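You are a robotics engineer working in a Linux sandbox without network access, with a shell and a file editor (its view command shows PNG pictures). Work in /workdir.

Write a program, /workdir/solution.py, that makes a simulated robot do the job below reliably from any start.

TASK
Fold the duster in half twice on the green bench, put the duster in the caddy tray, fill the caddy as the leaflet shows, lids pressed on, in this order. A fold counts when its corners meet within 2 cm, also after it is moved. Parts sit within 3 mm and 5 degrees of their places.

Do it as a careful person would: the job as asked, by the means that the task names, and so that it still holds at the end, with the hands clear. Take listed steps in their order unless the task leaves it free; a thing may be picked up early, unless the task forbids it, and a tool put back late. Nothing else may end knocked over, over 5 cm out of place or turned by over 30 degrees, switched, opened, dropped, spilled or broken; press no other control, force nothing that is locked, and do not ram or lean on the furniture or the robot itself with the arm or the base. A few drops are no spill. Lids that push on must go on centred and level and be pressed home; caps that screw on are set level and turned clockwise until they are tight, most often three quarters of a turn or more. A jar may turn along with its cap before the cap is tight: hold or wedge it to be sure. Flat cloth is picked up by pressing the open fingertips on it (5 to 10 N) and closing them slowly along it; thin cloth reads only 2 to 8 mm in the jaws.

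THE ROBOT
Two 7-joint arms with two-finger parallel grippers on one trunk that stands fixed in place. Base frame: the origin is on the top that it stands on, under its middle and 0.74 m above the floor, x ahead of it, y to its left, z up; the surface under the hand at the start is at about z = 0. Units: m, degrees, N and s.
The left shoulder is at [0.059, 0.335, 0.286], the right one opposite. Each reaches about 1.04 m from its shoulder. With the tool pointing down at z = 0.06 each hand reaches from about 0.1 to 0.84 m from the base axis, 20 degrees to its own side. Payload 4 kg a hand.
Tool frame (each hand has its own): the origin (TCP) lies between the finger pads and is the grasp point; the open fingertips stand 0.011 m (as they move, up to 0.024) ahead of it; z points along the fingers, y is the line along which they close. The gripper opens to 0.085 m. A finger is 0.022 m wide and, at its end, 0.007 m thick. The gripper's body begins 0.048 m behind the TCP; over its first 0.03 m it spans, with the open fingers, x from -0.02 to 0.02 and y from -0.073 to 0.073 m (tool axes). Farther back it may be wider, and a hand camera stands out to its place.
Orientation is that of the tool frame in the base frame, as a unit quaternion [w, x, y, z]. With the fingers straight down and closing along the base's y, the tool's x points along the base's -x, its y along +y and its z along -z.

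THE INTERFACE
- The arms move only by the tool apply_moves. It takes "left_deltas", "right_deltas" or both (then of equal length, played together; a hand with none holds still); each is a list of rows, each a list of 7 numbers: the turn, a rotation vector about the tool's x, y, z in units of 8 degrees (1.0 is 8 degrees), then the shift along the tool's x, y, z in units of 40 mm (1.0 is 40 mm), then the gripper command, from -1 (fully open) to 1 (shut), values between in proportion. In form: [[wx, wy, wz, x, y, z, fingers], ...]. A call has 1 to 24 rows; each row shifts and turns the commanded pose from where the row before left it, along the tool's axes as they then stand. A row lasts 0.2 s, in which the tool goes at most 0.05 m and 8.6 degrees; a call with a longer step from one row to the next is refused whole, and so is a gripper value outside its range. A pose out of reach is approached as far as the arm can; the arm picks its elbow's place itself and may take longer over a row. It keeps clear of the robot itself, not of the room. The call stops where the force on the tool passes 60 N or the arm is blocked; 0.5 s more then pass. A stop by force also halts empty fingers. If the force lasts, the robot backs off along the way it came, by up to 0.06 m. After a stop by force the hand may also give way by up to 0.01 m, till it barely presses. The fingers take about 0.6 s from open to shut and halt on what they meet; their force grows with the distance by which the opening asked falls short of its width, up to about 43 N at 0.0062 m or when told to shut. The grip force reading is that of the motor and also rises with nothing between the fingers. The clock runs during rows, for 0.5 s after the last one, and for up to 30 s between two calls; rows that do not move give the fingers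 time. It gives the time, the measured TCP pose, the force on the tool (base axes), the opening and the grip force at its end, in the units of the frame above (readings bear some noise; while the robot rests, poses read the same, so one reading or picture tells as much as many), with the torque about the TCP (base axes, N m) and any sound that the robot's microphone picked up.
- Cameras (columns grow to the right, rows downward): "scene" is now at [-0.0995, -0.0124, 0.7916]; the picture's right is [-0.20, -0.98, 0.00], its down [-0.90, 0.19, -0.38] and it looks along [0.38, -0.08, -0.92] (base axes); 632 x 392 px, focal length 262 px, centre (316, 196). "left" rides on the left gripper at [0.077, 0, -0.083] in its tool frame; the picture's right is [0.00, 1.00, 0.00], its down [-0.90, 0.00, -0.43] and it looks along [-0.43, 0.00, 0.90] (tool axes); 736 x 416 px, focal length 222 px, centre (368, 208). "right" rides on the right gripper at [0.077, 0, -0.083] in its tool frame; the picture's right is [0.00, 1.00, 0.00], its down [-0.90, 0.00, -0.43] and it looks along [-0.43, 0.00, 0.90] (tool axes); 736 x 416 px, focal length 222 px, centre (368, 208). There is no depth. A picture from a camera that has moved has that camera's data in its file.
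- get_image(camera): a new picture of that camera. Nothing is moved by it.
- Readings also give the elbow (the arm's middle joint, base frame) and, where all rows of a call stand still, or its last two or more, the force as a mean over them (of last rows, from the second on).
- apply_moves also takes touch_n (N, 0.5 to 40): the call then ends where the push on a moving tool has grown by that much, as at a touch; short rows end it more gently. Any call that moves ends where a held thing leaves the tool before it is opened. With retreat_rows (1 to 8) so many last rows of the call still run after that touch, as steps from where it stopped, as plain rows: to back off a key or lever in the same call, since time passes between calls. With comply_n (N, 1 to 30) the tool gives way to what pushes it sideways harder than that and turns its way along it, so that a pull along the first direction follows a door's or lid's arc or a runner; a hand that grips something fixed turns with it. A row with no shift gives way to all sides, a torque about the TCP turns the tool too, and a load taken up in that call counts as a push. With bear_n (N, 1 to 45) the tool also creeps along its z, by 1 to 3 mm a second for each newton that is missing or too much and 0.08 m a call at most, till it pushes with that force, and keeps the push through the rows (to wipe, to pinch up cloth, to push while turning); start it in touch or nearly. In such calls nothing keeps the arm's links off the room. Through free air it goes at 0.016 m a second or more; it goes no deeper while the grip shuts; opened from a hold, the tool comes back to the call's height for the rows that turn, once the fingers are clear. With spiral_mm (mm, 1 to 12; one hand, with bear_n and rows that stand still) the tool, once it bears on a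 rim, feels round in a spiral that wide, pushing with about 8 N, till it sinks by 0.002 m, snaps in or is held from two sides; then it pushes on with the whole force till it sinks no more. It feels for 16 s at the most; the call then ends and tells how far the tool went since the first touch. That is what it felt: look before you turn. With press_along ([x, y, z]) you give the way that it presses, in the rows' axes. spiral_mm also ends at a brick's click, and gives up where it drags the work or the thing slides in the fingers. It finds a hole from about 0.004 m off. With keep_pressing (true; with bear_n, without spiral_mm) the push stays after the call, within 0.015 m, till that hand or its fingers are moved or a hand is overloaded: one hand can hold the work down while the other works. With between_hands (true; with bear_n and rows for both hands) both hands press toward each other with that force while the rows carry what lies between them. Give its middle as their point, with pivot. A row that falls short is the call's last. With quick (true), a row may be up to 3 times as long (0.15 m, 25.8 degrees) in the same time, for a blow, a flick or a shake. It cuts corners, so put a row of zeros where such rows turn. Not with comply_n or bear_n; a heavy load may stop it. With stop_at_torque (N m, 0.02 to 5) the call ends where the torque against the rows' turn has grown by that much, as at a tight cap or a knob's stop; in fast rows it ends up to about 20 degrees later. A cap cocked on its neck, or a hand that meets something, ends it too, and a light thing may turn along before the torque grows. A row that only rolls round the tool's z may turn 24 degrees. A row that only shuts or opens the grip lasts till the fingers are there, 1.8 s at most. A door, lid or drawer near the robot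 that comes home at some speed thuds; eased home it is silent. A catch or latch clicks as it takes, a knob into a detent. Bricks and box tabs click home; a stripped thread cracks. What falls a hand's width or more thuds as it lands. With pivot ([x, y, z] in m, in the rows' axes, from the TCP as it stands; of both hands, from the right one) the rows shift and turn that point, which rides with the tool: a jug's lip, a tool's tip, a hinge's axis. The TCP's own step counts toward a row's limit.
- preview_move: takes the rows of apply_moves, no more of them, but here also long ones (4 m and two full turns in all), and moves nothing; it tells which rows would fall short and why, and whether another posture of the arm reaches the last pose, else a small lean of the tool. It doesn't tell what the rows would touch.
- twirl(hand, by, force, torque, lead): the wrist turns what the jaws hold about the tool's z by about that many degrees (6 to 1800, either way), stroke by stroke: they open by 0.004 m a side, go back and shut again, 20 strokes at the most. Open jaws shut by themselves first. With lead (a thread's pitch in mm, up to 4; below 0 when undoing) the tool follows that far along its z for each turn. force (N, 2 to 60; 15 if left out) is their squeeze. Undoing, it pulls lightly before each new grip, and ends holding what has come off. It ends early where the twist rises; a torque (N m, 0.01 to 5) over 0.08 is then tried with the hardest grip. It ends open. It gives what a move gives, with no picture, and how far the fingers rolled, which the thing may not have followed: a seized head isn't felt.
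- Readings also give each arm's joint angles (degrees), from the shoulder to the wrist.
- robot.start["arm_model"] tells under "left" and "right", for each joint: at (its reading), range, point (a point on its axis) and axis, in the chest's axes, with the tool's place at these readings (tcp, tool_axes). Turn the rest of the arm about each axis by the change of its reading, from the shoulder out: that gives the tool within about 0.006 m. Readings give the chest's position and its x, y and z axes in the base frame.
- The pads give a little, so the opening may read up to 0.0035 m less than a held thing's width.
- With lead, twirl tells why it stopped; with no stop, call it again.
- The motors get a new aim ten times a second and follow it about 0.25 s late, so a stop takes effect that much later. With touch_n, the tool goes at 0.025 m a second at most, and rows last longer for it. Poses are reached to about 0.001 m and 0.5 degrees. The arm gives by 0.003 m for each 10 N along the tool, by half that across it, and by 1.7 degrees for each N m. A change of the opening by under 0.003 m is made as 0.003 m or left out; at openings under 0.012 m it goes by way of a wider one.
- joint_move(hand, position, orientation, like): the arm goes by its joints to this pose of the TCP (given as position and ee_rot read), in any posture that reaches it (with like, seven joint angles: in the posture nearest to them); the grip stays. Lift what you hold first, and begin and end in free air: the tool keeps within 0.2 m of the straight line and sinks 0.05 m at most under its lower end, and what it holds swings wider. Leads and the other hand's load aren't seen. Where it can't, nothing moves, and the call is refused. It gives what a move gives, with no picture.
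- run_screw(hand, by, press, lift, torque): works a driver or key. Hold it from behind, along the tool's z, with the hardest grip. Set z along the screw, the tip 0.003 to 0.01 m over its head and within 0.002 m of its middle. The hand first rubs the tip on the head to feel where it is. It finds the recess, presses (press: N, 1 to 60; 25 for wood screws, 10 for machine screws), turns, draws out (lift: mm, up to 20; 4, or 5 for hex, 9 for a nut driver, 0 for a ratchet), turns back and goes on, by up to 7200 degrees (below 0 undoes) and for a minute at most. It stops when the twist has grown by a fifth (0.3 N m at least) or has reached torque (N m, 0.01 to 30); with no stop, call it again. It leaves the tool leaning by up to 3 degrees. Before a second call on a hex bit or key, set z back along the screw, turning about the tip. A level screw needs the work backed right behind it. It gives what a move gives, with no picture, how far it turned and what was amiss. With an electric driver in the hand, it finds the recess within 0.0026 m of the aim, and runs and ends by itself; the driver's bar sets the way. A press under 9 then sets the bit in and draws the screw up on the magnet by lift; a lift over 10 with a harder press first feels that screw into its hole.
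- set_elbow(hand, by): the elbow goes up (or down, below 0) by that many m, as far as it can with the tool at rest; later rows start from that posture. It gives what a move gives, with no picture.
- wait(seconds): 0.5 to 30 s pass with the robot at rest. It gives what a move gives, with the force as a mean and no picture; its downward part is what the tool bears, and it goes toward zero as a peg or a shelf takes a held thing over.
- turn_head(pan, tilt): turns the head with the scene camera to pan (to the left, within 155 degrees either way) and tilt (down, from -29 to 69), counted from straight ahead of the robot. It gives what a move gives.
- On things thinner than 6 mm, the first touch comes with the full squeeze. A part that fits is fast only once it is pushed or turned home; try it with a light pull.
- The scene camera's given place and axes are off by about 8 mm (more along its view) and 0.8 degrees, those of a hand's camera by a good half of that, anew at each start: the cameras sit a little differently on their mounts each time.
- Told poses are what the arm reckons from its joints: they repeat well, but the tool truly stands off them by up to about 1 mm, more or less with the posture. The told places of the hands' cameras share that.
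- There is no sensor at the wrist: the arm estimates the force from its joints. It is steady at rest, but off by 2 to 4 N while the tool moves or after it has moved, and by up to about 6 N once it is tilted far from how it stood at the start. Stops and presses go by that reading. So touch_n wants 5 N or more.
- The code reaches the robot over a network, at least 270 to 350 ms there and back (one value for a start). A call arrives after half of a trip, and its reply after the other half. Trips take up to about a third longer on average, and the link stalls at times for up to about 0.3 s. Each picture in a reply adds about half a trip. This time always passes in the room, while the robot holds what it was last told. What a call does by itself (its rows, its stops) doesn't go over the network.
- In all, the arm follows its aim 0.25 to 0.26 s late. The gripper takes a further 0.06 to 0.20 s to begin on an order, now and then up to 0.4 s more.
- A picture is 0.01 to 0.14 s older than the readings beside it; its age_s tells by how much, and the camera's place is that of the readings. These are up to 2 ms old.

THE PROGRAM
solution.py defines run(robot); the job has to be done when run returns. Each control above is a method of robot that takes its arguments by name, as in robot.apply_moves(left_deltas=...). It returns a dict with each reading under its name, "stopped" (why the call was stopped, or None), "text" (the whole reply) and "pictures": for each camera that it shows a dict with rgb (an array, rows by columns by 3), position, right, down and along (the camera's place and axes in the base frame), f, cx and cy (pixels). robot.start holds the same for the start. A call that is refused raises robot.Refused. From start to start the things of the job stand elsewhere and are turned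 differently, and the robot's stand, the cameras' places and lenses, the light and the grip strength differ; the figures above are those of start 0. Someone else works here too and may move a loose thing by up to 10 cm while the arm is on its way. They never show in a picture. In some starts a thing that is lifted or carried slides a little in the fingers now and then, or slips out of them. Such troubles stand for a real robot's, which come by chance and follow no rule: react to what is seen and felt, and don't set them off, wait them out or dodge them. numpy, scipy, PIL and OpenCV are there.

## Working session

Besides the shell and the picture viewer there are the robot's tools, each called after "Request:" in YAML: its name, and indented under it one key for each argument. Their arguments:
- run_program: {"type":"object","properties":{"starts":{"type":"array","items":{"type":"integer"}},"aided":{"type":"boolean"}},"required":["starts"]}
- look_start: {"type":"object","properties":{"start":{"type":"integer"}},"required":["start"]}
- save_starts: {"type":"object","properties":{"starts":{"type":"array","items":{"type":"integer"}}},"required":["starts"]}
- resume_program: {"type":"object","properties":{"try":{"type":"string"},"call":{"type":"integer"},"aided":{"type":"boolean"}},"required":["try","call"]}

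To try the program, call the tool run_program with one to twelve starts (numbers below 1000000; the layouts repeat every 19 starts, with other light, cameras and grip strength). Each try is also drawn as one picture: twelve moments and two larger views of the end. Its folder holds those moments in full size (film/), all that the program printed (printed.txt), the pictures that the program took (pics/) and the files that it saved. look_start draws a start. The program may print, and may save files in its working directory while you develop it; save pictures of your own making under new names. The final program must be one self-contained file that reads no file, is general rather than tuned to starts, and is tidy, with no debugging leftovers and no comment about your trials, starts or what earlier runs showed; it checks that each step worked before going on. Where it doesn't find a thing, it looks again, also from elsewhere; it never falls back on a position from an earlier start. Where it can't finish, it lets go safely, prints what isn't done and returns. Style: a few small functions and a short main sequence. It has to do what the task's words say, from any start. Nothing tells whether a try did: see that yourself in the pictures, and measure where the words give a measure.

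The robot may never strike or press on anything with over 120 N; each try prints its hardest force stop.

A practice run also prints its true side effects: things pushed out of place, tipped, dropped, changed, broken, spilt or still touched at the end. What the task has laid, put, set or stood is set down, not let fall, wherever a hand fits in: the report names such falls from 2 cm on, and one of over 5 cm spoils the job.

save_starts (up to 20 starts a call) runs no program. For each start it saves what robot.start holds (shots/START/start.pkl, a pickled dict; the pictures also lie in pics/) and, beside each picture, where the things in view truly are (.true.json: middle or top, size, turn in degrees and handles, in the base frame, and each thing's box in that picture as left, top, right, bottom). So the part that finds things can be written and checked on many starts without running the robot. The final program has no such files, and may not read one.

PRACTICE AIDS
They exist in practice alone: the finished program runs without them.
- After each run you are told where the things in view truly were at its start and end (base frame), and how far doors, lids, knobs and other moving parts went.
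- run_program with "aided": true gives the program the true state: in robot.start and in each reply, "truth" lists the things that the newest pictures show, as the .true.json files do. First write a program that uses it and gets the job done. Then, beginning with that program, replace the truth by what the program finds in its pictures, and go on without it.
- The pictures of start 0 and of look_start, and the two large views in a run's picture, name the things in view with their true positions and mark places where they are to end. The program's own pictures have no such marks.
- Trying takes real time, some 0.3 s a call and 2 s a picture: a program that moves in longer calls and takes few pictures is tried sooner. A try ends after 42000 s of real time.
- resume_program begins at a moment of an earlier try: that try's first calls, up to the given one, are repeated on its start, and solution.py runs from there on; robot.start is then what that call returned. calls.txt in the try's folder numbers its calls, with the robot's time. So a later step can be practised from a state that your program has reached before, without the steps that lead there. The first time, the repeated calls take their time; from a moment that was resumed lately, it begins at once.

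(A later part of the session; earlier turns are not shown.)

Request:
run_program:
  starts: [190,193,206,211,213,214,215,218,220,223,224,226]
  aided: true

```text
start 190: the program ran to its end; ended at 434 s after 205 calls; force stops 0; side effects: none; picture: runs/094_start190/film.png
truly, at the start (base frame, m): duster middle [0.365, 0.42, 0.017], its own corners [[0.29, 0.347, 0.012], [0.268, 0.432, 0.014], [0.429, 0.43, 0.001], [0.409, 0.327, 0.001]], 25% lying open; green bench top [0.375, -0.085, 0.0], turned 90.0 degrees; caddy tray top [0.415, -0.028, 0.018], turned 90.0 degrees; small oil bottle middle [0.147, -0.386, 0.015], turned -90.0 degrees; small cleaner bottle middle [0.269, -0.431, 0.015], turned 180.0 degrees; small cream bottle middle [0.278, -0.203, 0.053], turned 119.0 degrees; polish tin middle [0.195, 0.052, 0.022], turned -177.0 degrees; polish tin middle [0.272, -0.048, 0.026], turned 83.0 degrees; shine brush middle [0.187, -0.301, 0.023], turned 127.0 degrees; polish knob middle [0.357, -0.447, 0.014], turned -37.0 degrees; polish lid middle [0.466, -0.357, 0.017], turned 21.0 degrees; polish lid middle [0.201, -0.122, 0.016], turned -10.0 degrees; care caddy middle [0.415, -0.107, 0.026], turned -90.0 degrees; caddy board middle [0.365, -0.155, 0.006], turned -90.0 degrees; caddy leaflet middle [0.664, -0.065, 0.133], turned -93.0 degrees
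truly, at the end (base frame, m): duster middle [0.408, -0.024, 0.022], its own corners [[0.341, 0.047, 0.024], [0.343, 0.048, 0.019], [0.332, 0.042, 0.021], [0.332, 0.039, 0.025]], 27% lying open; green bench top [0.375, -0.085, 0.0], turned 90.0 degrees; caddy tray top [0.415, -0.029, 0.018], turned 90.0 degrees; small oil bottle middle [0.147, -0.386, 0.015], turned -90.0 degrees; small cleaner bottle middle [0.269, -0.431, 0.015], turned 180.0 degrees; small cream bottle middle [0.278, -0.203, 0.053], turned 119.0 degrees; polish tin middle [0.195, 0.052, 0.022], turned -177.0 degrees; polish tin middle [0.272, -0.048, 0.026], turned 83.0 degrees; shine brush middle [0.187, -0.301, 0.023], turned 127.0 degrees; polish knob middle [0.357, -0.447, 0.014], turned -37.0 degrees; polish lid middle [0.466, -0.357, 0.017], turned 21.0 degrees; polish lid middle [0.201, -0.122, 0.016], turned -10.0 degrees; care caddy middle [0.415, -0.108, 0.026], turned -90.0 degrees; caddy board middle [0.365, -0.155, 0.006], turned -90.0 degrees; caddy leaflet middle [0.664, -0.065, 0.133], turned -93.0 degrees
truly, parts that move: brown mailer right lid wing turns from 90 (shut) to 0 (open) degrees: 0 at the start, 0 to 0 on the way, 0 at the end; brown mailer right inner wall turns from 90 (shut) to 0 (open) degrees: 0 at the start, 0 to 0 on the way, 0 at the end; brown mailer right wall top turns from 90 (shut) to 0 (open) degrees: 0 at the start, 0 to 0 on the way, 0 at the end
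The duster lies folded in the tray and the caddy is filled.

start 193: the program ran to its end; ended at 568 s after 265 calls; force stops 0; side effects: none; picture: runs/094_start193/film.png
truly, at the start (base frame, m): duster middle [0.337, 0.361, 0.019], its own corners [[0.265, 0.293, 0.001], [0.25, 0.381, 0.011], [0.421, 0.374, 0.001], [0.403, 0.288, 0.001]], 23% lying open; green bench top [0.325, -0.135, 0.0], turned 90.0 degrees; caddy tray top [0.365, -0.078, 0.018], turned 90.0 degrees; small oil bottle middle [0.47, -0.489, 0.015], turned 2.0 degrees; small cream bottle middle [0.443, -0.368, 0.053], turned 72.0 degrees; polish tin middle [0.2, -0.01, 0.026], turned -90.0 degrees; polish tin middle [0.171, -0.096, 0.026], turned 12.0 degrees; shine brush middle [0.178, -0.351, 0.028], turned -77.0 degrees; polish knob middle [0.381, -0.396, 0.035], turned -117.0 degrees; polish lid middle [0.2, -0.267, 0.017], turned 90.0 degrees; polish lid middle [0.166, -0.17, 0.017], turned 173.0 degrees; caddy leaflet middle [0.616, -0.127, 0.133], turned -89.0 degrees; care caddy middle [0.365, -0.157, 0.026], turned -90.0 degrees; caddy board middle [0.315, -0.205, 0.006], turned -90.0 degrees
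truly, at the end (base frame, m): duster middle [0.359, -0.071, 0.021], its own corners [[0.292, 0.0, 0.024], [0.295, 0.003, 0.019], [0.286, 0.003, 0.02], [0.286, -0.003, 0.023]], 26% lying open; green bench top [0.325, -0.135, 0.0], turned 90.0 degrees; caddy tray top [0.365, -0.078, 0.018], turned 90.0 degrees; small oil bottle middle [0.47, -0.489, 0.015], turned 2.0 degrees; small cleaner bottle middle [0.212, -0.481, 0.015], turned 0.0 degrees; small cream bottle middle [0.443, -0.368, 0.053], turned 72.0 degrees; polish tin middle [0.2, -0.01, 0.026], turned -90.0 degrees; polish tin middle [0.171, -0.096, 0.026], turned 12.0 degrees; shine brush middle [0.178, -0.351, 0.028], turned -77.0 degrees; polish knob middle [0.381, -0.396, 0.035], turned -117.0 degrees; polish lid middle [0.2, -0.267, 0.017], turned 90.0 degrees; polish lid middle [0.166, -0.17, 0.017], turned 173.0 degrees; care caddy middle [0.365, -0.157, 0.026], turned -90.0 degrees; caddy board middle [0.315, -0.205, 0.006], turned -90.0 degrees; caddy leaflet middle [0.616, -0.127, 0.133], turned -89.0 degrees
truly, parts that move: brown mailer right inner wall turns from 90 (shut) to 0 (open) degrees: 0 at the start, 0 to 0 on the way, 0 at the end; brown mailer right wall top turns from 90 (shut) to 0 (open) degrees: 0 at the start, 0 to 0 on the way, 0 at the end
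The duster lies folded in the tray and the caddy is filled.

start 206: the program ran to its end; ended at 391 s after 189 calls; force stops 0; side effects: none; picture: runs/094_start206/film.png
truly, at the start (base frame, m): duster middle [0.372, 0.397, 0.021], its own corners [[0.32, 0.367, 0.001], [0.292, 0.436, 0.003], [0.402, 0.368, 0.029], [0.413, 0.305, 0.001]], 20% lying open; green bench top [0.375, -0.085, 0.0], turned 90.0 degrees; caddy tray top [0.415, -0.028, 0.018], turned 90.0 degrees; small oil bottle middle [0.309, -0.325, 0.053], turned 101.0 degrees; small cleaner bottle middle [0.486, -0.442, 0.015], turned -179.0 degrees; small cream bottle middle [0.36, -0.345, 0.053], turned -90.0 degrees; polish tin middle [0.196, 0.053, 0.023], turned 125.0 degrees; polish tin middle [0.25, -0.045, 0.026], turned -90.0 degrees; shine brush middle [0.206, -0.399, 0.025], turned 26.0 degrees; polish knob middle [0.363, -0.438, 0.014], turned -10.0 degrees; polish lid middle [0.25, -0.217, 0.017], turned 90.0 degrees; polish lid middle [0.226, -0.139, 0.017], turned -116.0 degrees; caddy leaflet middle [0.663, -0.095, 0.133], turned -87.0 degrees; care caddy middle [0.415, -0.107, 0.026], turned -90.0 degrees; caddy board middle [0.365, -0.155, 0.006], turned -90.0 degrees
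truly, at the end (base frame, m): duster middle [0.513, 0.337, 0.003], its own corners [[0.355, 0.2, 0.001], [0.39, 0.404, 0.001], [0.67, 0.483, 0.001], [0.638, 0.19, 0.001]], 88% lying open; green bench top [0.375, -0.085, 0.0], turned 90.0 degrees; caddy tray top [0.415, -0.028, 0.018], turned 90.0 degrees; small oil bottle middle [0.309, -0.325, 0.053], turned 101.0 degrees; small cleaner bottle middle [0.486, -0.442, 0.015], turned -179.0 degrees; small cream bottle middle [0.36, -0.345, 0.053], turned -90.0 degrees; polish tin middle [0.196, 0.053, 0.023], turned 125.0 degrees; polish tin middle [0.25, -0.045, 0.026], turned -90.0 degrees; shine brush middle [0.206, -0.399, 0.025], turned 26.0 degrees; polish knob middle [0.363, -0.438, 0.014], turned -10.0 degrees; polish lid middle [0.25, -0.217, 0.017], turned 90.0 degrees; polish lid middle [0.226, -0.139, 0.017], turned -116.0 degrees; care caddy middle [0.415, -0.107, 0.026], turned -90.0 degrees; caddy board middle [0.365, -0.155, 0.006], turned -90.0 degrees; leather coin purse middle [0.405, 0.596, 0.008], turned -4.0 degrees; caddy leaflet middle [0.663, -0.095, 0.133], turned -87.0 degrees

start 211: the program ran to its end; ended at 514 s after 246 calls; force stops 0; side effects: none; picture: runs/094_start211/film.png
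truly, at the start (base frame, m): duster middle [0.385, 0.302, 0.017], its own corners [[0.294, 0.245, 0.001], [0.292, 0.323, 0.018], [0.478, 0.327, 0.001], [0.451, 0.223, 0.001]], 25% lying open; green bench top [0.375, -0.185, 0.0], turned 90.0 degrees; caddy tray top [0.415, -0.128, 0.018], turned 90.0 degrees; small oil bottle middle [0.335, -0.545, 0.015], turned -1.0 degrees; small cleaner bottle middle [0.305, -0.423, 0.053], turned 77.0 degrees; small cream bottle middle [0.383, -0.432, 0.053], turned -52.0 degrees; polish tin middle [0.213, -0.021, 0.026], turned -176.0 degrees; polish tin middle [0.192, -0.11, 0.021], turned 115.0 degrees; shine brush middle [0.234, -0.507, 0.023], turned 149.0 degrees; polish knob middle [0.413, -0.547, 0.014], turned -157.0 degrees; polish lid middle [0.26, -0.311, 0.017], turned -22.0 degrees; polish lid middle [0.225, -0.192, 0.017], turned -94.0 degrees; care caddy middle [0.415, -0.207, 0.026], turned -90.0 degrees; caddy board middle [0.365, -0.255, 0.006], turned -90.0 degrees; caddy leaflet middle [0.648, -0.245, 0.133], turned -89.0 degrees
truly, at the end (base frame, m): duster middle [0.431, 0.18, 0.01], its own corners [[0.569, 0.179, 0.025], [0.377, 0.229, 0.008], [0.291, 0.163, 0.001], [0.383, 0.159, 0.001]], 38% lying open; green bench top [0.375, -0.185, 0.0], turned 90.0 degrees; caddy tray top [0.415, -0.128, 0.018], turned 90.0 degrees; small oil bottle middle [0.335, -0.545, 0.015], turned -1.0 degrees; small cleaner bottle middle [0.305, -0.423, 0.053], turned 77.0 degrees; small cream bottle middle [0.383, -0.432, 0.053], turned -52.0 degrees; polish tin middle [0.213, -0.021, 0.026], turned -176.0 degrees; polish tin middle [0.192, -0.11, 0.021], turned 116.0 degrees; shine brush middle [0.234, -0.507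, 0.023], turned 149.0 degrees; polish knob middle [0.413, -0.547, 0.014], turned -157.0 degrees; polish lid middle [0.26, -0.311, 0.017], turned -22.0 degrees; polish lid middle [0.225, -0.192, 0.017], turned -94.0 degrees; caddy board middle [0.365, -0.255, 0.006], turned -90.0 degrees; care caddy middle [0.415, -0.207, 0.026], turned -90.0 degrees; caddy leaflet middle [0.648, -0.245, 0.133], turned -89.0 degrees; leather coin purse middle [0.405, 0.496, 0.008], turned -4.0 degrees
truly, parts that move: brown mailer right inner wall turns from 90 (shut) to 0 (open) degrees: 0 at the start, 0 to 0 on the way, 0 at the end; brown mailer right lid wing turns from 90 (shut) to 0 (open) degrees: 0 at the start, 0 to 0 on the way, 0 at the end; brown mailer right wall top turns from 90 (shut) to 0 (open) degrees: 0 at the start, 0 to 0 on the way, 0 at the end

start 213: the program ran to its end; ended at 453 s after 222 calls; force stops 0; side effects: duster is still touched; picture: runs/094_start213/film.png
truly, at the start (base frame, m): duster middle [0.388, 0.344, 0.018], its own corners [[0.303, 0.277, 0.014], [0.295, 0.354, 0.008], [0.446, 0.356, 0.001], [0.433, 0.251, 0.001]], 21% lying open; green bench top [0.375, -0.135, 0.0], turned 90.0 degrees; caddy tray top [0.415, -0.078, 0.018], turned 90.0 degrees; small oil bottle middle [0.364, -0.49, 0.015], turned 2.0 degrees; small cleaner bottle middle [0.482, -0.374, 0.053], turned 83.0 degrees; small cream bottle middle [0.434, -0.481, 0.015], turned -1.0 degrees; polish tin middle [0.222, 0.009, 0.026], turned -70.0 degrees; polish tin middle [0.329, -0.39, 0.026], turned -174.0 degrees; shine brush middle [0.206, -0.412, 0.028], turned 162.0 degrees; polish knob middle [0.495, -0.502, 0.014], turned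 0.0 degrees; polish lid middle [0.21, -0.311, 0.017], turned 163.0 degrees; polish lid middle [0.25, -0.181, 0.017], turned 90.0 degrees; care caddy middle [0.415, -0.157, 0.026], turned -90.0 degrees; caddy leaflet middle [0.661, -0.147, 0.133], turned -88.0 degrees; caddy board middle [0.365, -0.205, 0.006], turned -90.0 degrees
truly, at the end (base frame, m): duster middle [0.382, 0.282, 0.003], its own corners [[0.237, 0.237, 0.002], [0.427, 0.423, 0.003], [0.442, 0.424, 0.001], [0.237, 0.223, 0.001]], 49% lying open; green bench top [0.375, -0.135, 0.0], turned 90.0 degrees; caddy tray top [0.415, -0.078, 0.018], turned 90.0 degrees; small oil bottle middle [0.364, -0.49, 0.015], turned 2.0 degrees; small cleaner bottle middle [0.482, -0.374, 0.053], turned 83.0 degrees; small cream bottle middle [0.434, -0.481, 0.015], turned -1.0 degrees; polish tin middle [0.222, 0.009, 0.026], turned -70.0 degrees; shine brush middle [0.206, -0.412, 0.028], turned 162.0 degrees; polish knob middle [0.495, -0.502, 0.014], turned 0.0 degrees; polish lid middle [0.21, -0.311, 0.017], turned 163.0 degrees; polish lid middle [0.25, -0.181, 0.017], turned 90.0 degrees; leather coin purse middle [0.405, 0.546, 0.008], turned -4.0 degrees; balm tin middle [0.275, 0.546, 0.008], turned -85.0 degrees; care caddy middle [0.415, -0.157, 0.026], turned -90.0 degrees; brown mailer right outer wall middle [0.277, 0.721, 0.002], turned to -0.0 degrees (shut 90.0, open 0.0); brown mailer right back ear middle [0.368, 0.736, 0.002], turned to 0.0 degrees (shut 90.0, open 0.0)
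truly, parts that move: brown mailer right inner wall turns from 90 (shut) to 0 (open) degrees: 0 at the start, 0 to 0 on the way, 0 at the end; brown mailer right outer wall turns from 90 (shut) to 0 (open) degrees: -0 at the start, -0 to -0 on the way, -0 at the end; brown mailer right wall top turns from 90 (shut) to 0 (open) degrees: 0 at the start, 0 to 0 on the way, 0 at the end; brown mailer right back ear turns from 90 (shut) to 0 (open) degrees: 0 at the start, 0 to 0 on the way, 0 at the end

start 214: the program ran to its end; ended at 435 s after 209 calls; force stops 0; side effects: duster is still touched; picture: runs/094_start214/film.png
truly, at the start (base frame, m): duster middle [0.403, 0.285, 0.016], its own corners [[0.307, 0.26, 0.001], [0.335, 0.346, 0.01], [0.473, 0.257, 0.001], [0.415, 0.185, 0.001]], 25% lying open; green bench top [0.375, -0.185, 0.0], turned 90.0 degrees; caddy tray top [0.415, -0.128, 0.018], turned 90.0 degrees; small oil bottle middle [0.269, -0.388, 0.053], turned 101.0 degrees; small cleaner bottle middle [0.571, -0.51, 0.015], turned -112.0 degrees; small cream bottle middle [0.47, -0.549, 0.015], turned -179.0 degrees; polish tin middle [0.208, -0.05, 0.026], turned -23.0 degrees; polish tin middle [0.192, -0.128, 0.021], turned -96.0 degrees; shine brush middle [0.194, -0.45, 0.025], turned 162.0 degrees; polish knob middle [0.315, -0.553, 0.014], turned -170.0 degrees; polish lid middle [0.228, -0.31, 0.017], turned 36.0 degrees; polish lid middle [0.25, -0.231, 0.017], turned 90.0 degrees; care caddy middle [0.415, -0.207, 0.026], turned -90.0 degrees; caddy board middle [0.365, -0.255, 0.006], turned -90.0 degrees; caddy leaflet middle [0.666, -0.245, 0.133], turned -91.0 degrees
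truly, at the end (base frame, m): duster middle [0.387, 0.233, 0.003], its own corners [[0.241, 0.193, 0.001], [0.433, 0.375, 0.003], [0.448, 0.379, 0.001], [0.243, 0.172, 0.001]], 49% lying open; green bench top [0.375, -0.185, 0.0], turned 90.0 degrees; caddy tray top [0.415, -0.128, 0.018], turned 90.0 degrees; small oil bottle middle [0.269, -0.388, 0.053], turned 101.0 degrees; small cleaner bottle middle [0.571, -0.51, 0.015], turned -112.0 degrees; small cream bottle middle [0.47, -0.549, 0.015], turned -179.0 degrees; polish tin middle [0.208, -0.05, 0.026], turned -23.0 degrees; polish tin middle [0.192, -0.128, 0.021], turned -96.0 degrees; shine brush middle [0.194, -0.45, 0.025], turned 162.0 degrees; polish knob middle [0.315, -0.553, 0.014], turned -170.0 degrees; polish lid middle [0.228, -0.31, 0.017], turned 36.0 degrees; polish lid middle [0.25, -0.231, 0.017], turned 90.0 degrees; leather coin purse middle [0.405, 0.496, 0.008], turned -4.0 degrees; balm tin middle [0.275, 0.496, 0.008], turned -85.0 degrees; brown mailer right outer wall middle [0.277, 0.671, 0.002], turned to -0.0 degrees (shut 90.0, open 0.0); care caddy middle [0.415, -0.207, 0.026], turned -90.0 degrees
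truly, parts that move: brown mailer right inner wall turns from 90 (shut) to 0 (open) degrees: 0 at the start, 0 to 0 on the way, 0 at the end; brown mailer right wall top turns from 90 (shut) to 0 (open) degrees: 0 at the start, 0 to 0 on the way, 0 at the end; brown mailer right lid wing turns from 90 (shut) to 0 (open) degrees: 0 at the start, 0 to 0 on the way, 0 at the end; brown mailer right outer wall turns from 90 (shut) to 0 (open) degrees: -0 at the start, -0 to -0 on the way, -0 at the end

start 215: the program ran to its end; ended at 394 s after 190 calls; force stops 0; side effects: duster is still touched; picture: runs/094_start215/film.png
truly, at the start (base frame, m): duster middle [0.351, 0.312, 0.018], its own corners [[0.27, 0.253, 0.003], [0.262, 0.338, 0.017], [0.457, 0.339, 0.001], [0.426, 0.237, 0.001]], 25% lying open; green bench top [0.375, -0.185, 0.0], turned 90.0 degrees; caddy tray top [0.415, -0.128, 0.018], turned 90.0 degrees; small oil bottle middle [0.218, -0.531, 0.015], turned 0.0 degrees; small cleaner bottle middle [0.213, -0.439, 0.053], turned -131.0 degrees; small cream bottle middle [0.378, -0.417, 0.053], turned -77.0 degrees; polish tin middle [0.216, -0.031, 0.026], turned -171.0 degrees; polish tin middle [0.275, -0.105, 0.026], turned -167.0 degrees; shine brush middle [0.443, -0.52, 0.014], turned 6.0 degrees; polish knob middle [0.312, -0.48, 0.035], turned 154.0 degrees; polish lid middle [0.24, -0.338, 0.017], turned 67.0 degrees; polish lid middle [0.2, -0.24, 0.015], turned 103.0 degrees; care caddy middle [0.415, -0.207, 0.026], turned -90.0 degrees; caddy board middle [0.365, -0.255, 0.006], turned -90.0 degrees; caddy leaflet middle [0.652, -0.183, 0.133], turned -89.0 degrees
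truly, at the end (base frame, m): duster middle [0.384, 0.232, 0.003], its own corners [[0.239, 0.186, 0.001], [0.43, 0.372, 0.002], [0.444, 0.381, 0.003], [0.24, 0.168, 0.001]], 49% lying open; green bench top [0.375, -0.185, 0.0], turned 90.0 degrees; caddy tray top [0.415, -0.128, 0.018], turned 90.0 degrees; small cleaner bottle middle [0.213, -0.439, 0.053], turned -131.0 degrees; polish tin middle [0.216, -0.031, 0.026], turned -171.0 degrees; polish tin middle [0.275, -0.105, 0.026], turned -167.0 degrees; shine brush middle [0.443, -0.52, 0.014], turned 6.0 degrees; polish lid middle [0.24, -0.338, 0.017], turned 67.0 degrees; polish lid middle [0.2, -0.24, 0.015], turned 103.0 degrees; leather coin purse middle [0.405, 0.496, 0.008], turned -4.0 degrees; balm tin middle [0.275, 0.496, 0.008], turned -85.0 degrees; care caddy middle [0.415, -0.207, 0.026], turned -90.0 degrees; brown mailer right outer wall middle [0.277, 0.671, 0.002], turned to -0.0 degrees (shut 90.0, open 0.0); caddy leaflet middle [0.652, -0.183, 0.133], turned -89.0 degrees; caddy board middle [0.365, -0.255, 0.006], turned -90.0 degrees
truly, parts that move: brown mailer right lid wing turns from 90 (shut) to 0 (open) degrees: 0 at the start, 0 to 0 on the way, 0 at the end; brown mailer right inner wall turns from 90 (shut) to 0 (open) degrees: 0 at the start, 0 to 0 on the way, 0 at the end; brown mailer right wall top turns from 90 (shut) to 0 (open) degrees: 0 at the start, 0 to 0 on the way, 0 at the end; brown mailer right outer wall turns from 90 (shut) to 0 (open) degrees: -0 at the start, -0 to -0 on the way, -0 at the end

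start 218: the program ran to its end; ended at 480 s after 226 calls; force stops 0; side effects: none; picture: runs/094_start218/film.png
truly, at the start (base frame, m): duster middle [0.386, 0.369, 0.02], its own corners [[0.314, 0.285, 0.023], [0.292, 0.362, 0.003], [0.452, 0.376, 0.001], [0.446, 0.29, 0.001]], 22% lying open; green bench top [0.325, -0.135, 0.0], turned 90.0 degrees; caddy tray top [0.365, -0.078, 0.018], turned 90.0 degrees; small oil bottle middle [0.375, -0.395, 0.053], turned -90.0 degrees; small cleaner bottle middle [0.304, -0.398, 0.053], turned 67.0 degrees; small cream bottle middle [0.253, -0.502, 0.015], turned 0.0 degrees; polish tin middle [0.163, 0.011, 0.026], turned -155.0 degrees; polish tin middle [0.192, -0.105, 0.026], turned 150.0 degrees; shine brush middle [0.139, -0.432, 0.024], turned -153.0 degrees; polish knob middle [0.451, -0.387, 0.035], turned 124.0 degrees; polish lid middle [0.2, -0.267, 0.017], turned 90.0 degrees; polish lid middle [0.2, -0.181, 0.017], turned 90.0 degrees; caddy leaflet middle [0.613, -0.191, 0.133], turned -88.0 degrees; care caddy middle [0.365, -0.157, 0.026], turned -90.0 degrees; caddy board middle [0.315, -0.205, 0.006], turned -90.0 degrees
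truly, at the end (base frame, m): duster middle [0.361, -0.075, 0.021], its own corners [[0.291, -0.005, 0.024], [0.296, -0.002, 0.019], [0.288, -0.006, 0.02], [0.286, -0.007, 0.022]], 27% lying open; green bench top [0.325, -0.135, 0.0], turned 90.0 degrees; caddy tray top [0.365, -0.078, 0.018], turned 90.0 degrees; small oil bottle middle [0.375, -0.395, 0.053], turned -90.0 degrees; small cleaner bottle middle [0.304, -0.398, 0.053], turned 67.0 degrees; small cream bottle middle [0.253, -0.502, 0.015], turned 0.0 degrees; polish tin middle [0.163, 0.011, 0.026], turned -155.0 degrees; polish tin middle [0.192, -0.105, 0.026], turned 150.0 degrees; shine brush middle [0.139, -0.432, 0.024], turned -153.0 degrees; polish knob middle [0.451, -0.387, 0.035], turned 124.0 degrees; polish lid middle [0.2, -0.267, 0.017], turned 90.0 degrees; polish lid middle [0.2, -0.181, 0.017], turned 90.0 degrees; care caddy middle [0.365, -0.157, 0.026], turned -90.0 degrees; caddy board middle [0.315, -0.205, 0.006], turned -90.0 degrees; caddy leaflet middle [0.613, -0.191, 0.133], turned -88.0 degrees
truly, parts that move: brown mailer right inner wall turns from 90 (shut) to 0 (open) degrees: 0 at the start, 0 to 0 on the way, 0 at the end; brown mailer right back ear turns from 90 (shut) to 0 (open) degrees: 0 at the start, 0 to 0 on the way, 0 at the end; brown mailer right outer wall turns from 90 (shut) to 0 (open) degrees: -0 at the start, -0 to -0 on the way, -0 at the end; brown mailer right wall top turns from 90 (shut) to 0 (open) degrees: 0 at the start, 0 to 0 on the way, 0 at the end
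The duster lies folded in the tray and the caddy is filled.

start 220: the program ran to its end; ended at 517 s after 239 calls; force stops 0; side effects: none; picture: runs/094_start220/film.png
truly, at the start (base frame, m): duster middle [0.379, 0.326, 0.018], its own corners [[0.305, 0.291, 0.001], [0.297, 0.374, 0.004], [0.428, 0.318, 0.001], [0.387, 0.228, 0.001]], 25% lying open; green bench top [0.325, -0.135, 0.0], turned 90.0 degrees; caddy tray top [0.365, -0.078, 0.018], turned 90.0 degrees; small oil bottle middle [0.445, -0.492, 0.015], turned -1.0 degrees; small cleaner bottle middle [0.375, -0.374, 0.053], turned 85.0 degrees; small cream bottle middle [0.338, -0.421, 0.053], turned -10.0 degrees; polish tin middle [0.2, -0.01, 0.026], turned -90.0 degrees; polish tin middle [0.2, -0.095, 0.026], turned -90.0 degrees; shine brush middle [0.157, -0.412, 0.028], turned 84.0 degrees; polish knob middle [0.271, -0.419, 0.035], turned 89.0 degrees; polish lid middle [0.188, -0.288, 0.017], turned -101.0 degrees; polish lid middle [0.171, -0.174, 0.017], turned 169.0 degrees; caddy leaflet middle [0.609, -0.124, 0.133], turned -85.0 degrees; care caddy middle [0.365, -0.157, 0.026], turned -90.0 degrees; caddy board middle [0.315, -0.205, 0.006], turned -90.0 degrees
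truly, at the end (base frame, m): duster middle [0.248, 0.248, 0.018], its own corners [[0.27, 0.189, 0.016], [0.175, 0.258, 0.001], [0.298, 0.218, 0.001], [0.298, 0.172, 0.005]], 22% lying open; green bench top [0.325, -0.135, 0.0], turned 90.0 degrees; caddy tray top [0.365, -0.078, 0.018], turned 90.0 degrees; small oil bottle middle [0.445, -0.492, 0.015], turned -1.0 degrees; small cleaner bottle middle [0.375, -0.374, 0.053], turned 85.0 degrees; small cream bottle middle [0.338, -0.421, 0.053], turned -10.0 degrees; polish tin middle [0.2, -0.01, 0.026], turned -90.0 degrees; polish tin middle [0.2, -0.095, 0.026], turned -90.0 degrees; shine brush middle [0.157, -0.412, 0.028], turned 84.0 degrees; polish knob middle [0.271, -0.419, 0.035], turned 89.0 degrees; polish lid middle [0.188, -0.288, 0.017], turned -101.0 degrees; polish lid middle [0.171, -0.174, 0.017], turned 169.0 degrees; caddy board middle [0.315, -0.205, 0.006], turned -90.0 degrees; care caddy middle [0.365, -0.157, 0.026], turned -90.0 degrees; caddy leaflet middle [0.609, -0.124, 0.133], turned -85.0 degrees
truly, parts that move: brown mailer right lid wing turns from 90 (shut) to 0 (open) degrees: 0 at the start, 0 to 0 on the way, 0 at the end; brown mailer right inner wall turns from 90 (shut) to 0 (open) degrees: 0 at the start, 0 to 0 on the way, 0 at the end; brown mailer right outer wall turns from 90 (shut) to 0 (open) degrees: -0 at the start, -0 to -0 on the way, -0 at the end; brown mailer right front ear turns from 90 (shut) to 0 (open) degrees: -0 at the start, -0 to -0 on the way, -0 at the end; brown mailer right wall top turns from 90 (shut) to 0 (open) degrees: 0 at the start, 0 to 0 on the way, 0 at the end
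duster: the duster is not in the fingers; trying again

start 223: the program ran to its end; ended at 463 s after 235 calls; force stops 0; side effects: duster is still touched; picture: runs/094_start223/film.png
truly, at the start (base frame, m): duster middle [0.422, 0.319, 0.019], its own corners [[0.34, 0.262, 0.001], [0.331, 0.354, 0.009], [0.495, 0.312, 0.001], [0.468, 0.227, 0.001]], 25% lying open; green bench top [0.375, -0.185, 0.0], turned 90.0 degrees; caddy tray top [0.415, -0.128, 0.018], turned 90.0 degrees; small oil bottle middle [0.413, -0.546, 0.015], turned 0.0 degrees; small cleaner bottle middle [0.236, -0.42, 0.053], turned -17.0 degrees; small cream bottle middle [0.351, -0.425, 0.053], turned -45.0 degrees; polish tin middle [0.24, -0.041, 0.026], turned 76.0 degrees; polish tin middle [0.248, -0.127, 0.026], turned 31.0 degrees; shine brush middle [0.191, -0.473, 0.024], turned -3.0 degrees; polish knob middle [0.283, -0.546, 0.014], turned 8.0 degrees; polish lid middle [0.217, -0.323, 0.017], turned 165.0 degrees; polish lid middle [0.261, -0.221, 0.017], turned 140.0 degrees; caddy leaflet middle [0.671, -0.16, 0.133], turned -92.0 degrees; care caddy middle [0.415, -0.207, 0.026], turned -90.0 degrees; caddy board middle [0.365, -0.255, 0.006], turned -90.0 degrees
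truly, at the end (base frame, m): duster middle [0.386, 0.232, 0.003], its own corners [[0.238, 0.185, 0.002], [0.435, 0.372, 0.003], [0.445, 0.38, 0.001], [0.242, 0.172, 0.002]], 48% lying open; green bench top [0.375, -0.185, 0.0], turned 90.0 degrees; caddy tray top [0.415, -0.128, 0.018], turned 90.0 degrees; small oil bottle middle [0.413, -0.546, 0.015], turned 0.0 degrees; small cleaner bottle middle [0.236, -0.42, 0.053], turned -17.0 degrees; polish tin middle [0.24, -0.041, 0.026], turned 76.0 degrees; polish tin middle [0.248, -0.127, 0.026], turned 31.0 degrees; polish knob middle [0.283, -0.546, 0.014], turned 8.0 degrees; polish lid middle [0.217, -0.323, 0.017], turned 165.0 degrees; polish lid middle [0.261, -0.221, 0.017], turned 140.0 degrees; leather coin purse middle [0.405, 0.496, 0.008], turned -4.0 degrees; balm tin middle [0.275, 0.496, 0.008], turned -85.0 degrees; brown mailer right inner wall middle [0.277, 0.592, 0.002], turned to 0.0 degrees (shut 90.0, open 0.0); care caddy middle [0.415, -0.207, 0.026], turned -90.0 degrees; caddy leaflet middle [0.671, -0.16, 0.133], turned -92.0 degrees; brown mailer right lid wing middle [0.461, 0.692, 0.002], turned to 0.0 degrees (shut 90.0, open 0.0)
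truly, parts that move: brown mailer right inner wall turns from 90 (shut) to 0 (open) degrees: 0 at the start, 0 to 0 on the way, 0 at the end; brown mailer right wall top turns from 90 (shut) to 0 (open) degrees: 0 at the start, 0 to 0 on the way, 0 at the end; brown mailer right lid wing turns from 90 (shut) to 0 (open) degrees: 0 at the start, 0 to 0 on the way, 0 at the end

start 224: the program ran to its end; ended at 398 s after 187 calls; force stops 0; side effects: none; picture: runs/094_start224/film.png
truly, at the start (base frame, m): duster middle [0.378, 0.254, 0.018], its own corners [[0.296, 0.187, 0.016], [0.28, 0.258, 0.017], [0.452, 0.273, 0.001], [0.41, 0.158, 0.001]], 23% lying open; green bench top [0.375, -0.185, 0.0], turned 90.0 degrees; caddy tray top [0.415, -0.128, 0.018], turned 90.0 degrees; small oil bottle middle [0.379, -0.531, 0.015], turned 0.0 degrees; small cleaner bottle middle [0.29, -0.478, 0.053], turned 20.0 degrees; small cream bottle middle [0.436, -0.457, 0.053], turned -20.0 degrees; polish tin middle [0.234, -0.023, 0.026], turned 66.0 degrees; polish tin middle [0.25, -0.145, 0.026], turned -90.0 degrees; shine brush middle [0.19, -0.52, 0.014], turned 147.0 degrees; polish knob middle [0.138, -0.385, 0.014], turned -101.0 degrees; polish lid middle [0.192, -0.311, 0.013], turned -6.0 degrees; polish lid middle [0.25, -0.218, 0.017], turned -4.0 degrees; caddy leaflet middle [0.654, -0.172, 0.133], turned -89.0 degrees; care caddy middle [0.415, -0.207, 0.026], turned -90.0 degrees; caddy board middle [0.365, -0.255, 0.006], turned -90.0 degrees
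truly, at the end (base frame, m): duster middle [0.412, -0.124, 0.021], its own corners [[0.342, -0.054, 0.024], [0.349, -0.048, 0.019], [0.342, -0.05, 0.021], [0.34, -0.056, 0.022]], 27% lying open; green bench top [0.375, -0.185, 0.0], turned 90.0 degrees; caddy tray top [0.415, -0.128, 0.018], turned 90.0 degrees; small oil bottle middle [0.379, -0.531, 0.015], turned 0.0 degrees; small cleaner bottle middle [0.29, -0.478, 0.053], turned 20.0 degrees; small cream bottle middle [0.436, -0.457, 0.053], turned -20.0 degrees; polish tin middle [0.234, -0.023, 0.026], turned 66.0 degrees; polish tin middle [0.25, -0.145, 0.026], turned -90.0 degrees; shine brush middle [0.19, -0.52, 0.014], turned 147.0 degrees; polish knob middle [0.138, -0.385, 0.014], turned -101.0 degrees; polish lid middle [0.192, -0.311, 0.013], turned -6.0 degrees; polish lid middle [0.25, -0.218, 0.017], turned -4.0 degrees; care caddy middle [0.415, -0.207, 0.026], turned -90.0 degrees; caddy board middle [0.365, -0.255, 0.006], turned -90.0 degrees; caddy leaflet middle [0.654, -0.172, 0.133], turned -89.0 degrees
truly, parts that move: brown mailer right inner wall turns from 90 (shut) to 0 (open) degrees: 0 at the start, 0 to 0 on the way, 0 at the end; brown mailer right wall top turns from 90 (shut) to 0 (open) degrees: 0 at the start, 0 to 0 on the way, 0 at the end; brown mailer right front ear turns from 90 (shut) to 0 (open) degrees: -0 at the start, -0 to -0 on the way, -0 at the end
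The duster lies folded in the tray and the caddy is filled.

start 226: the program ran to its end; ended at 373 s after 198 calls; force stops 0; side effects: none; picture: runs/094_start226/film.png
truly, at the start (base frame, m): duster middle [0.287, 0.331, 0.019], its own corners [[0.209, 0.269, 0.007], [0.201, 0.356, 0.014], [0.368, 0.34, 0.001], [0.315, 0.235, 0.001]], 22% lying open; green bench top [0.325, -0.135, 0.0], turned 90.0 degrees; caddy tray top [0.365, -0.078, 0.018], turned 90.0 degrees; small oil bottle middle [0.415, -0.406, 0.053], turned -74.0 degrees; small cleaner bottle middle [0.536, -0.395, 0.015], turned -93.0 degrees; small cream bottle middle [0.281, -0.487, 0.015], turned -6.0 degrees; polish tin middle [0.149, 0.041, 0.022], turned -87.0 degrees; polish tin middle [0.157, -0.11, 0.026], turned 176.0 degrees; shine brush middle [0.206, -0.333, 0.028], turned 171.0 degrees; polish knob middle [0.235, -0.421, 0.035], turned -57.0 degrees; polish lid middle [0.2, -0.267, 0.017], turned 90.0 degrees; polish lid middle [0.2, -0.181, 0.017], turned 90.0 degrees; caddy leaflet middle [0.612, -0.114, 0.133], turned -85.0 degrees; care caddy middle [0.365, -0.157, 0.026], turned -90.0 degrees; caddy board middle [0.315, -0.205, 0.006], turned -90.0 degrees
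truly, at the end (base frame, m): duster middle [0.366, 0.21, 0.002], its own corners [[0.254, 0.046, 0.001], [0.212, 0.338, 0.001], [0.5, 0.37, 0.001], [0.504, 0.097, 0.001]], 95% lying open; green bench top [0.325, -0.135, 0.0], turned 90.0 degrees; caddy tray top [0.365, -0.078, 0.018], turned 90.0 degrees; small oil bottle middle [0.415, -0.406, 0.053], turned -74.0 degrees; small cleaner bottle middle [0.536, -0.395, 0.015], turned -93.0 degrees; small cream bottle middle [0.281, -0.487, 0.015], turned -6.0 degrees; polish tin middle [0.149, 0.041, 0.022], turned -87.0 degrees; polish tin middle [0.157, -0.11, 0.026], turned 176.0 degrees; shine brush middle [0.206, -0.333, 0.028], turned 171.0 degrees; polish knob middle [0.235, -0.421, 0.035], turned -57.0 degrees; polish lid middle [0.2, -0.267, 0.017], turned 90.0 degrees; polish lid middle [0.2, -0.181, 0.017], turned 90.0 degrees; care caddy middle [0.365, -0.157, 0.026], turned -90.0 degrees; caddy board middle [0.315, -0.205, 0.006], turned -90.0 degrees; caddy leaflet middle [0.612, -0.114, 0.133], turned -85.0 degrees
truly, parts that move: brown mailer right front ear turns from 90 (shut) to 0 (open) degrees: -0 at the start, -0 to -0 on the way, -0 at the end; brown mailer right outer wall turns from 90 (shut) to 0 (open) degrees: -0 at the start, -0 to -0 on the way, -0 at the end; brown mailer right inner wall turns from 90 (shut) to 0 (open) degrees: 0 at the start, 0 to 0 on the way, 0 at the end; brown mailer right wall top turns from 90 (shut) to 0 (open) degrees: 0 at the start, 0 to 0 on the way, 0 at the end
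```

```bash
cd /workdir && python3 dev/seq.py 094
```

```text
190 28:.25 d 49:.58 d 64:.98hhhh d 79:.99hhhh 104:L2g[8,5] G[32,119,129,24] G[32,121,127,24] G[35,121,126,24] G[32,121,126,24] G[38,114,117,31] 186:L4g20 205:L4g15
193 30:.23 d 53:.54 d 69:.79 d 84:.96hhhh d 99:.96hhhh d 114:.98hhhh d 129:.96hhhh 161:L2g[8,8] G[35,125,129,19] G[35,125,128,26] G[32,128,125,26] G[35,125,127,26] G[38,115,119,38] 244:L4g16 265:L4g12
206 31:.2 P[16] 52:.53 d 68:.74 d 84:.76 d 100:.75 d 119:.81hhh- d 134:.87hhh d 149:.89hhh- d 164:.88hhh- d 180:.89hhh- d
211 31:.25 d 52:.57 d 67:.97hhhh d 83:.98hhhh d 98:.99hhhh 123:L2g[6,8] G[35,127,129,25] G[35,127,127,25] G[32,128,127,20] G[35,125,126,25] G[38,126,124,20] G[41,114,115,40] 217:L4g27 236:g23 H[20]
213 29:.21 d 50:.54 d 65:.95hhh d 80:.97hh-h T33[76] 100:.94hh-h d 115:.99hhhh 139:L2g[2,4] G[35,128,129,24] G[35,128,119,28] G[32,129,121,20] G[35,128,123,20] G[38,128,123,24] G[41,124,125,28]
214 30:.25 d 51:.55 d 66:.82hh-hh d 81:.98hhhh d 101:1.0hhhh 126:L2g[5,7] G[35,128,129,24] G[35,127,127,24] G[32,128,126,28] G[35,127,126,28] G[38,127,124,24] G[41,127,126,24]
215 31:.25 d 52:.55 d 67:.95hhhh d 82:.98hhhh 107:L2g[8,8] G[32,128,129,21] G[32,128,126,24] G[35,128,125,24] G[32,128,125,24] G[38,126,127,24] G[41,127,126,24]
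218 34:.22 d 55:.49 d 70:.73 d 85:.87hhh d 100:.96hh-h d 115:.99hhhh 147:L2g[2,4] G[35,130,128,65] G[35,129,127,47] G[32,129,129,61] 205:L4g13 226:L4g12
220 34:.25 d 55:.55 d 70:.81h-h d 85:.97hhh d 100:1.0hhhh d 117:1.0hhhh 148:L2g[4,4] G[35,128,129,62] G[35,128,130,59] G[32,109,128,43] 207:L4g110 228:g58 H[12] !duster is not in
223 29:.25 d 50:.54 d 65:.86hhhh d 80:.98hhhh d 95:.98hhhh d 112:.98hhhh d 127:.98hhhh 152:L2g[7,8] G[35,126,129,22] G[35,127,126,22] G[32,127,127,22] G[35,127,125,22] G[38,127,127,22] G[41,126,126,22]
224 30:.23 d 54:.59 d 69:.93hh-h d 85:.99hhhh 110:L2g[5,6] G[35,127,130,51] G[35,128,129,48] G[32,128,129,48] 168:L4g14 187:L4g12
226 31:.22 d 53:.54 d 68:.79 d 89:.88h-h d 104:.93hhh d 119:1.0hhh d 134:1.0hhh d 149:.98hhh d 164:1.0hhh S-[28,28] 189:.85hhh d
```

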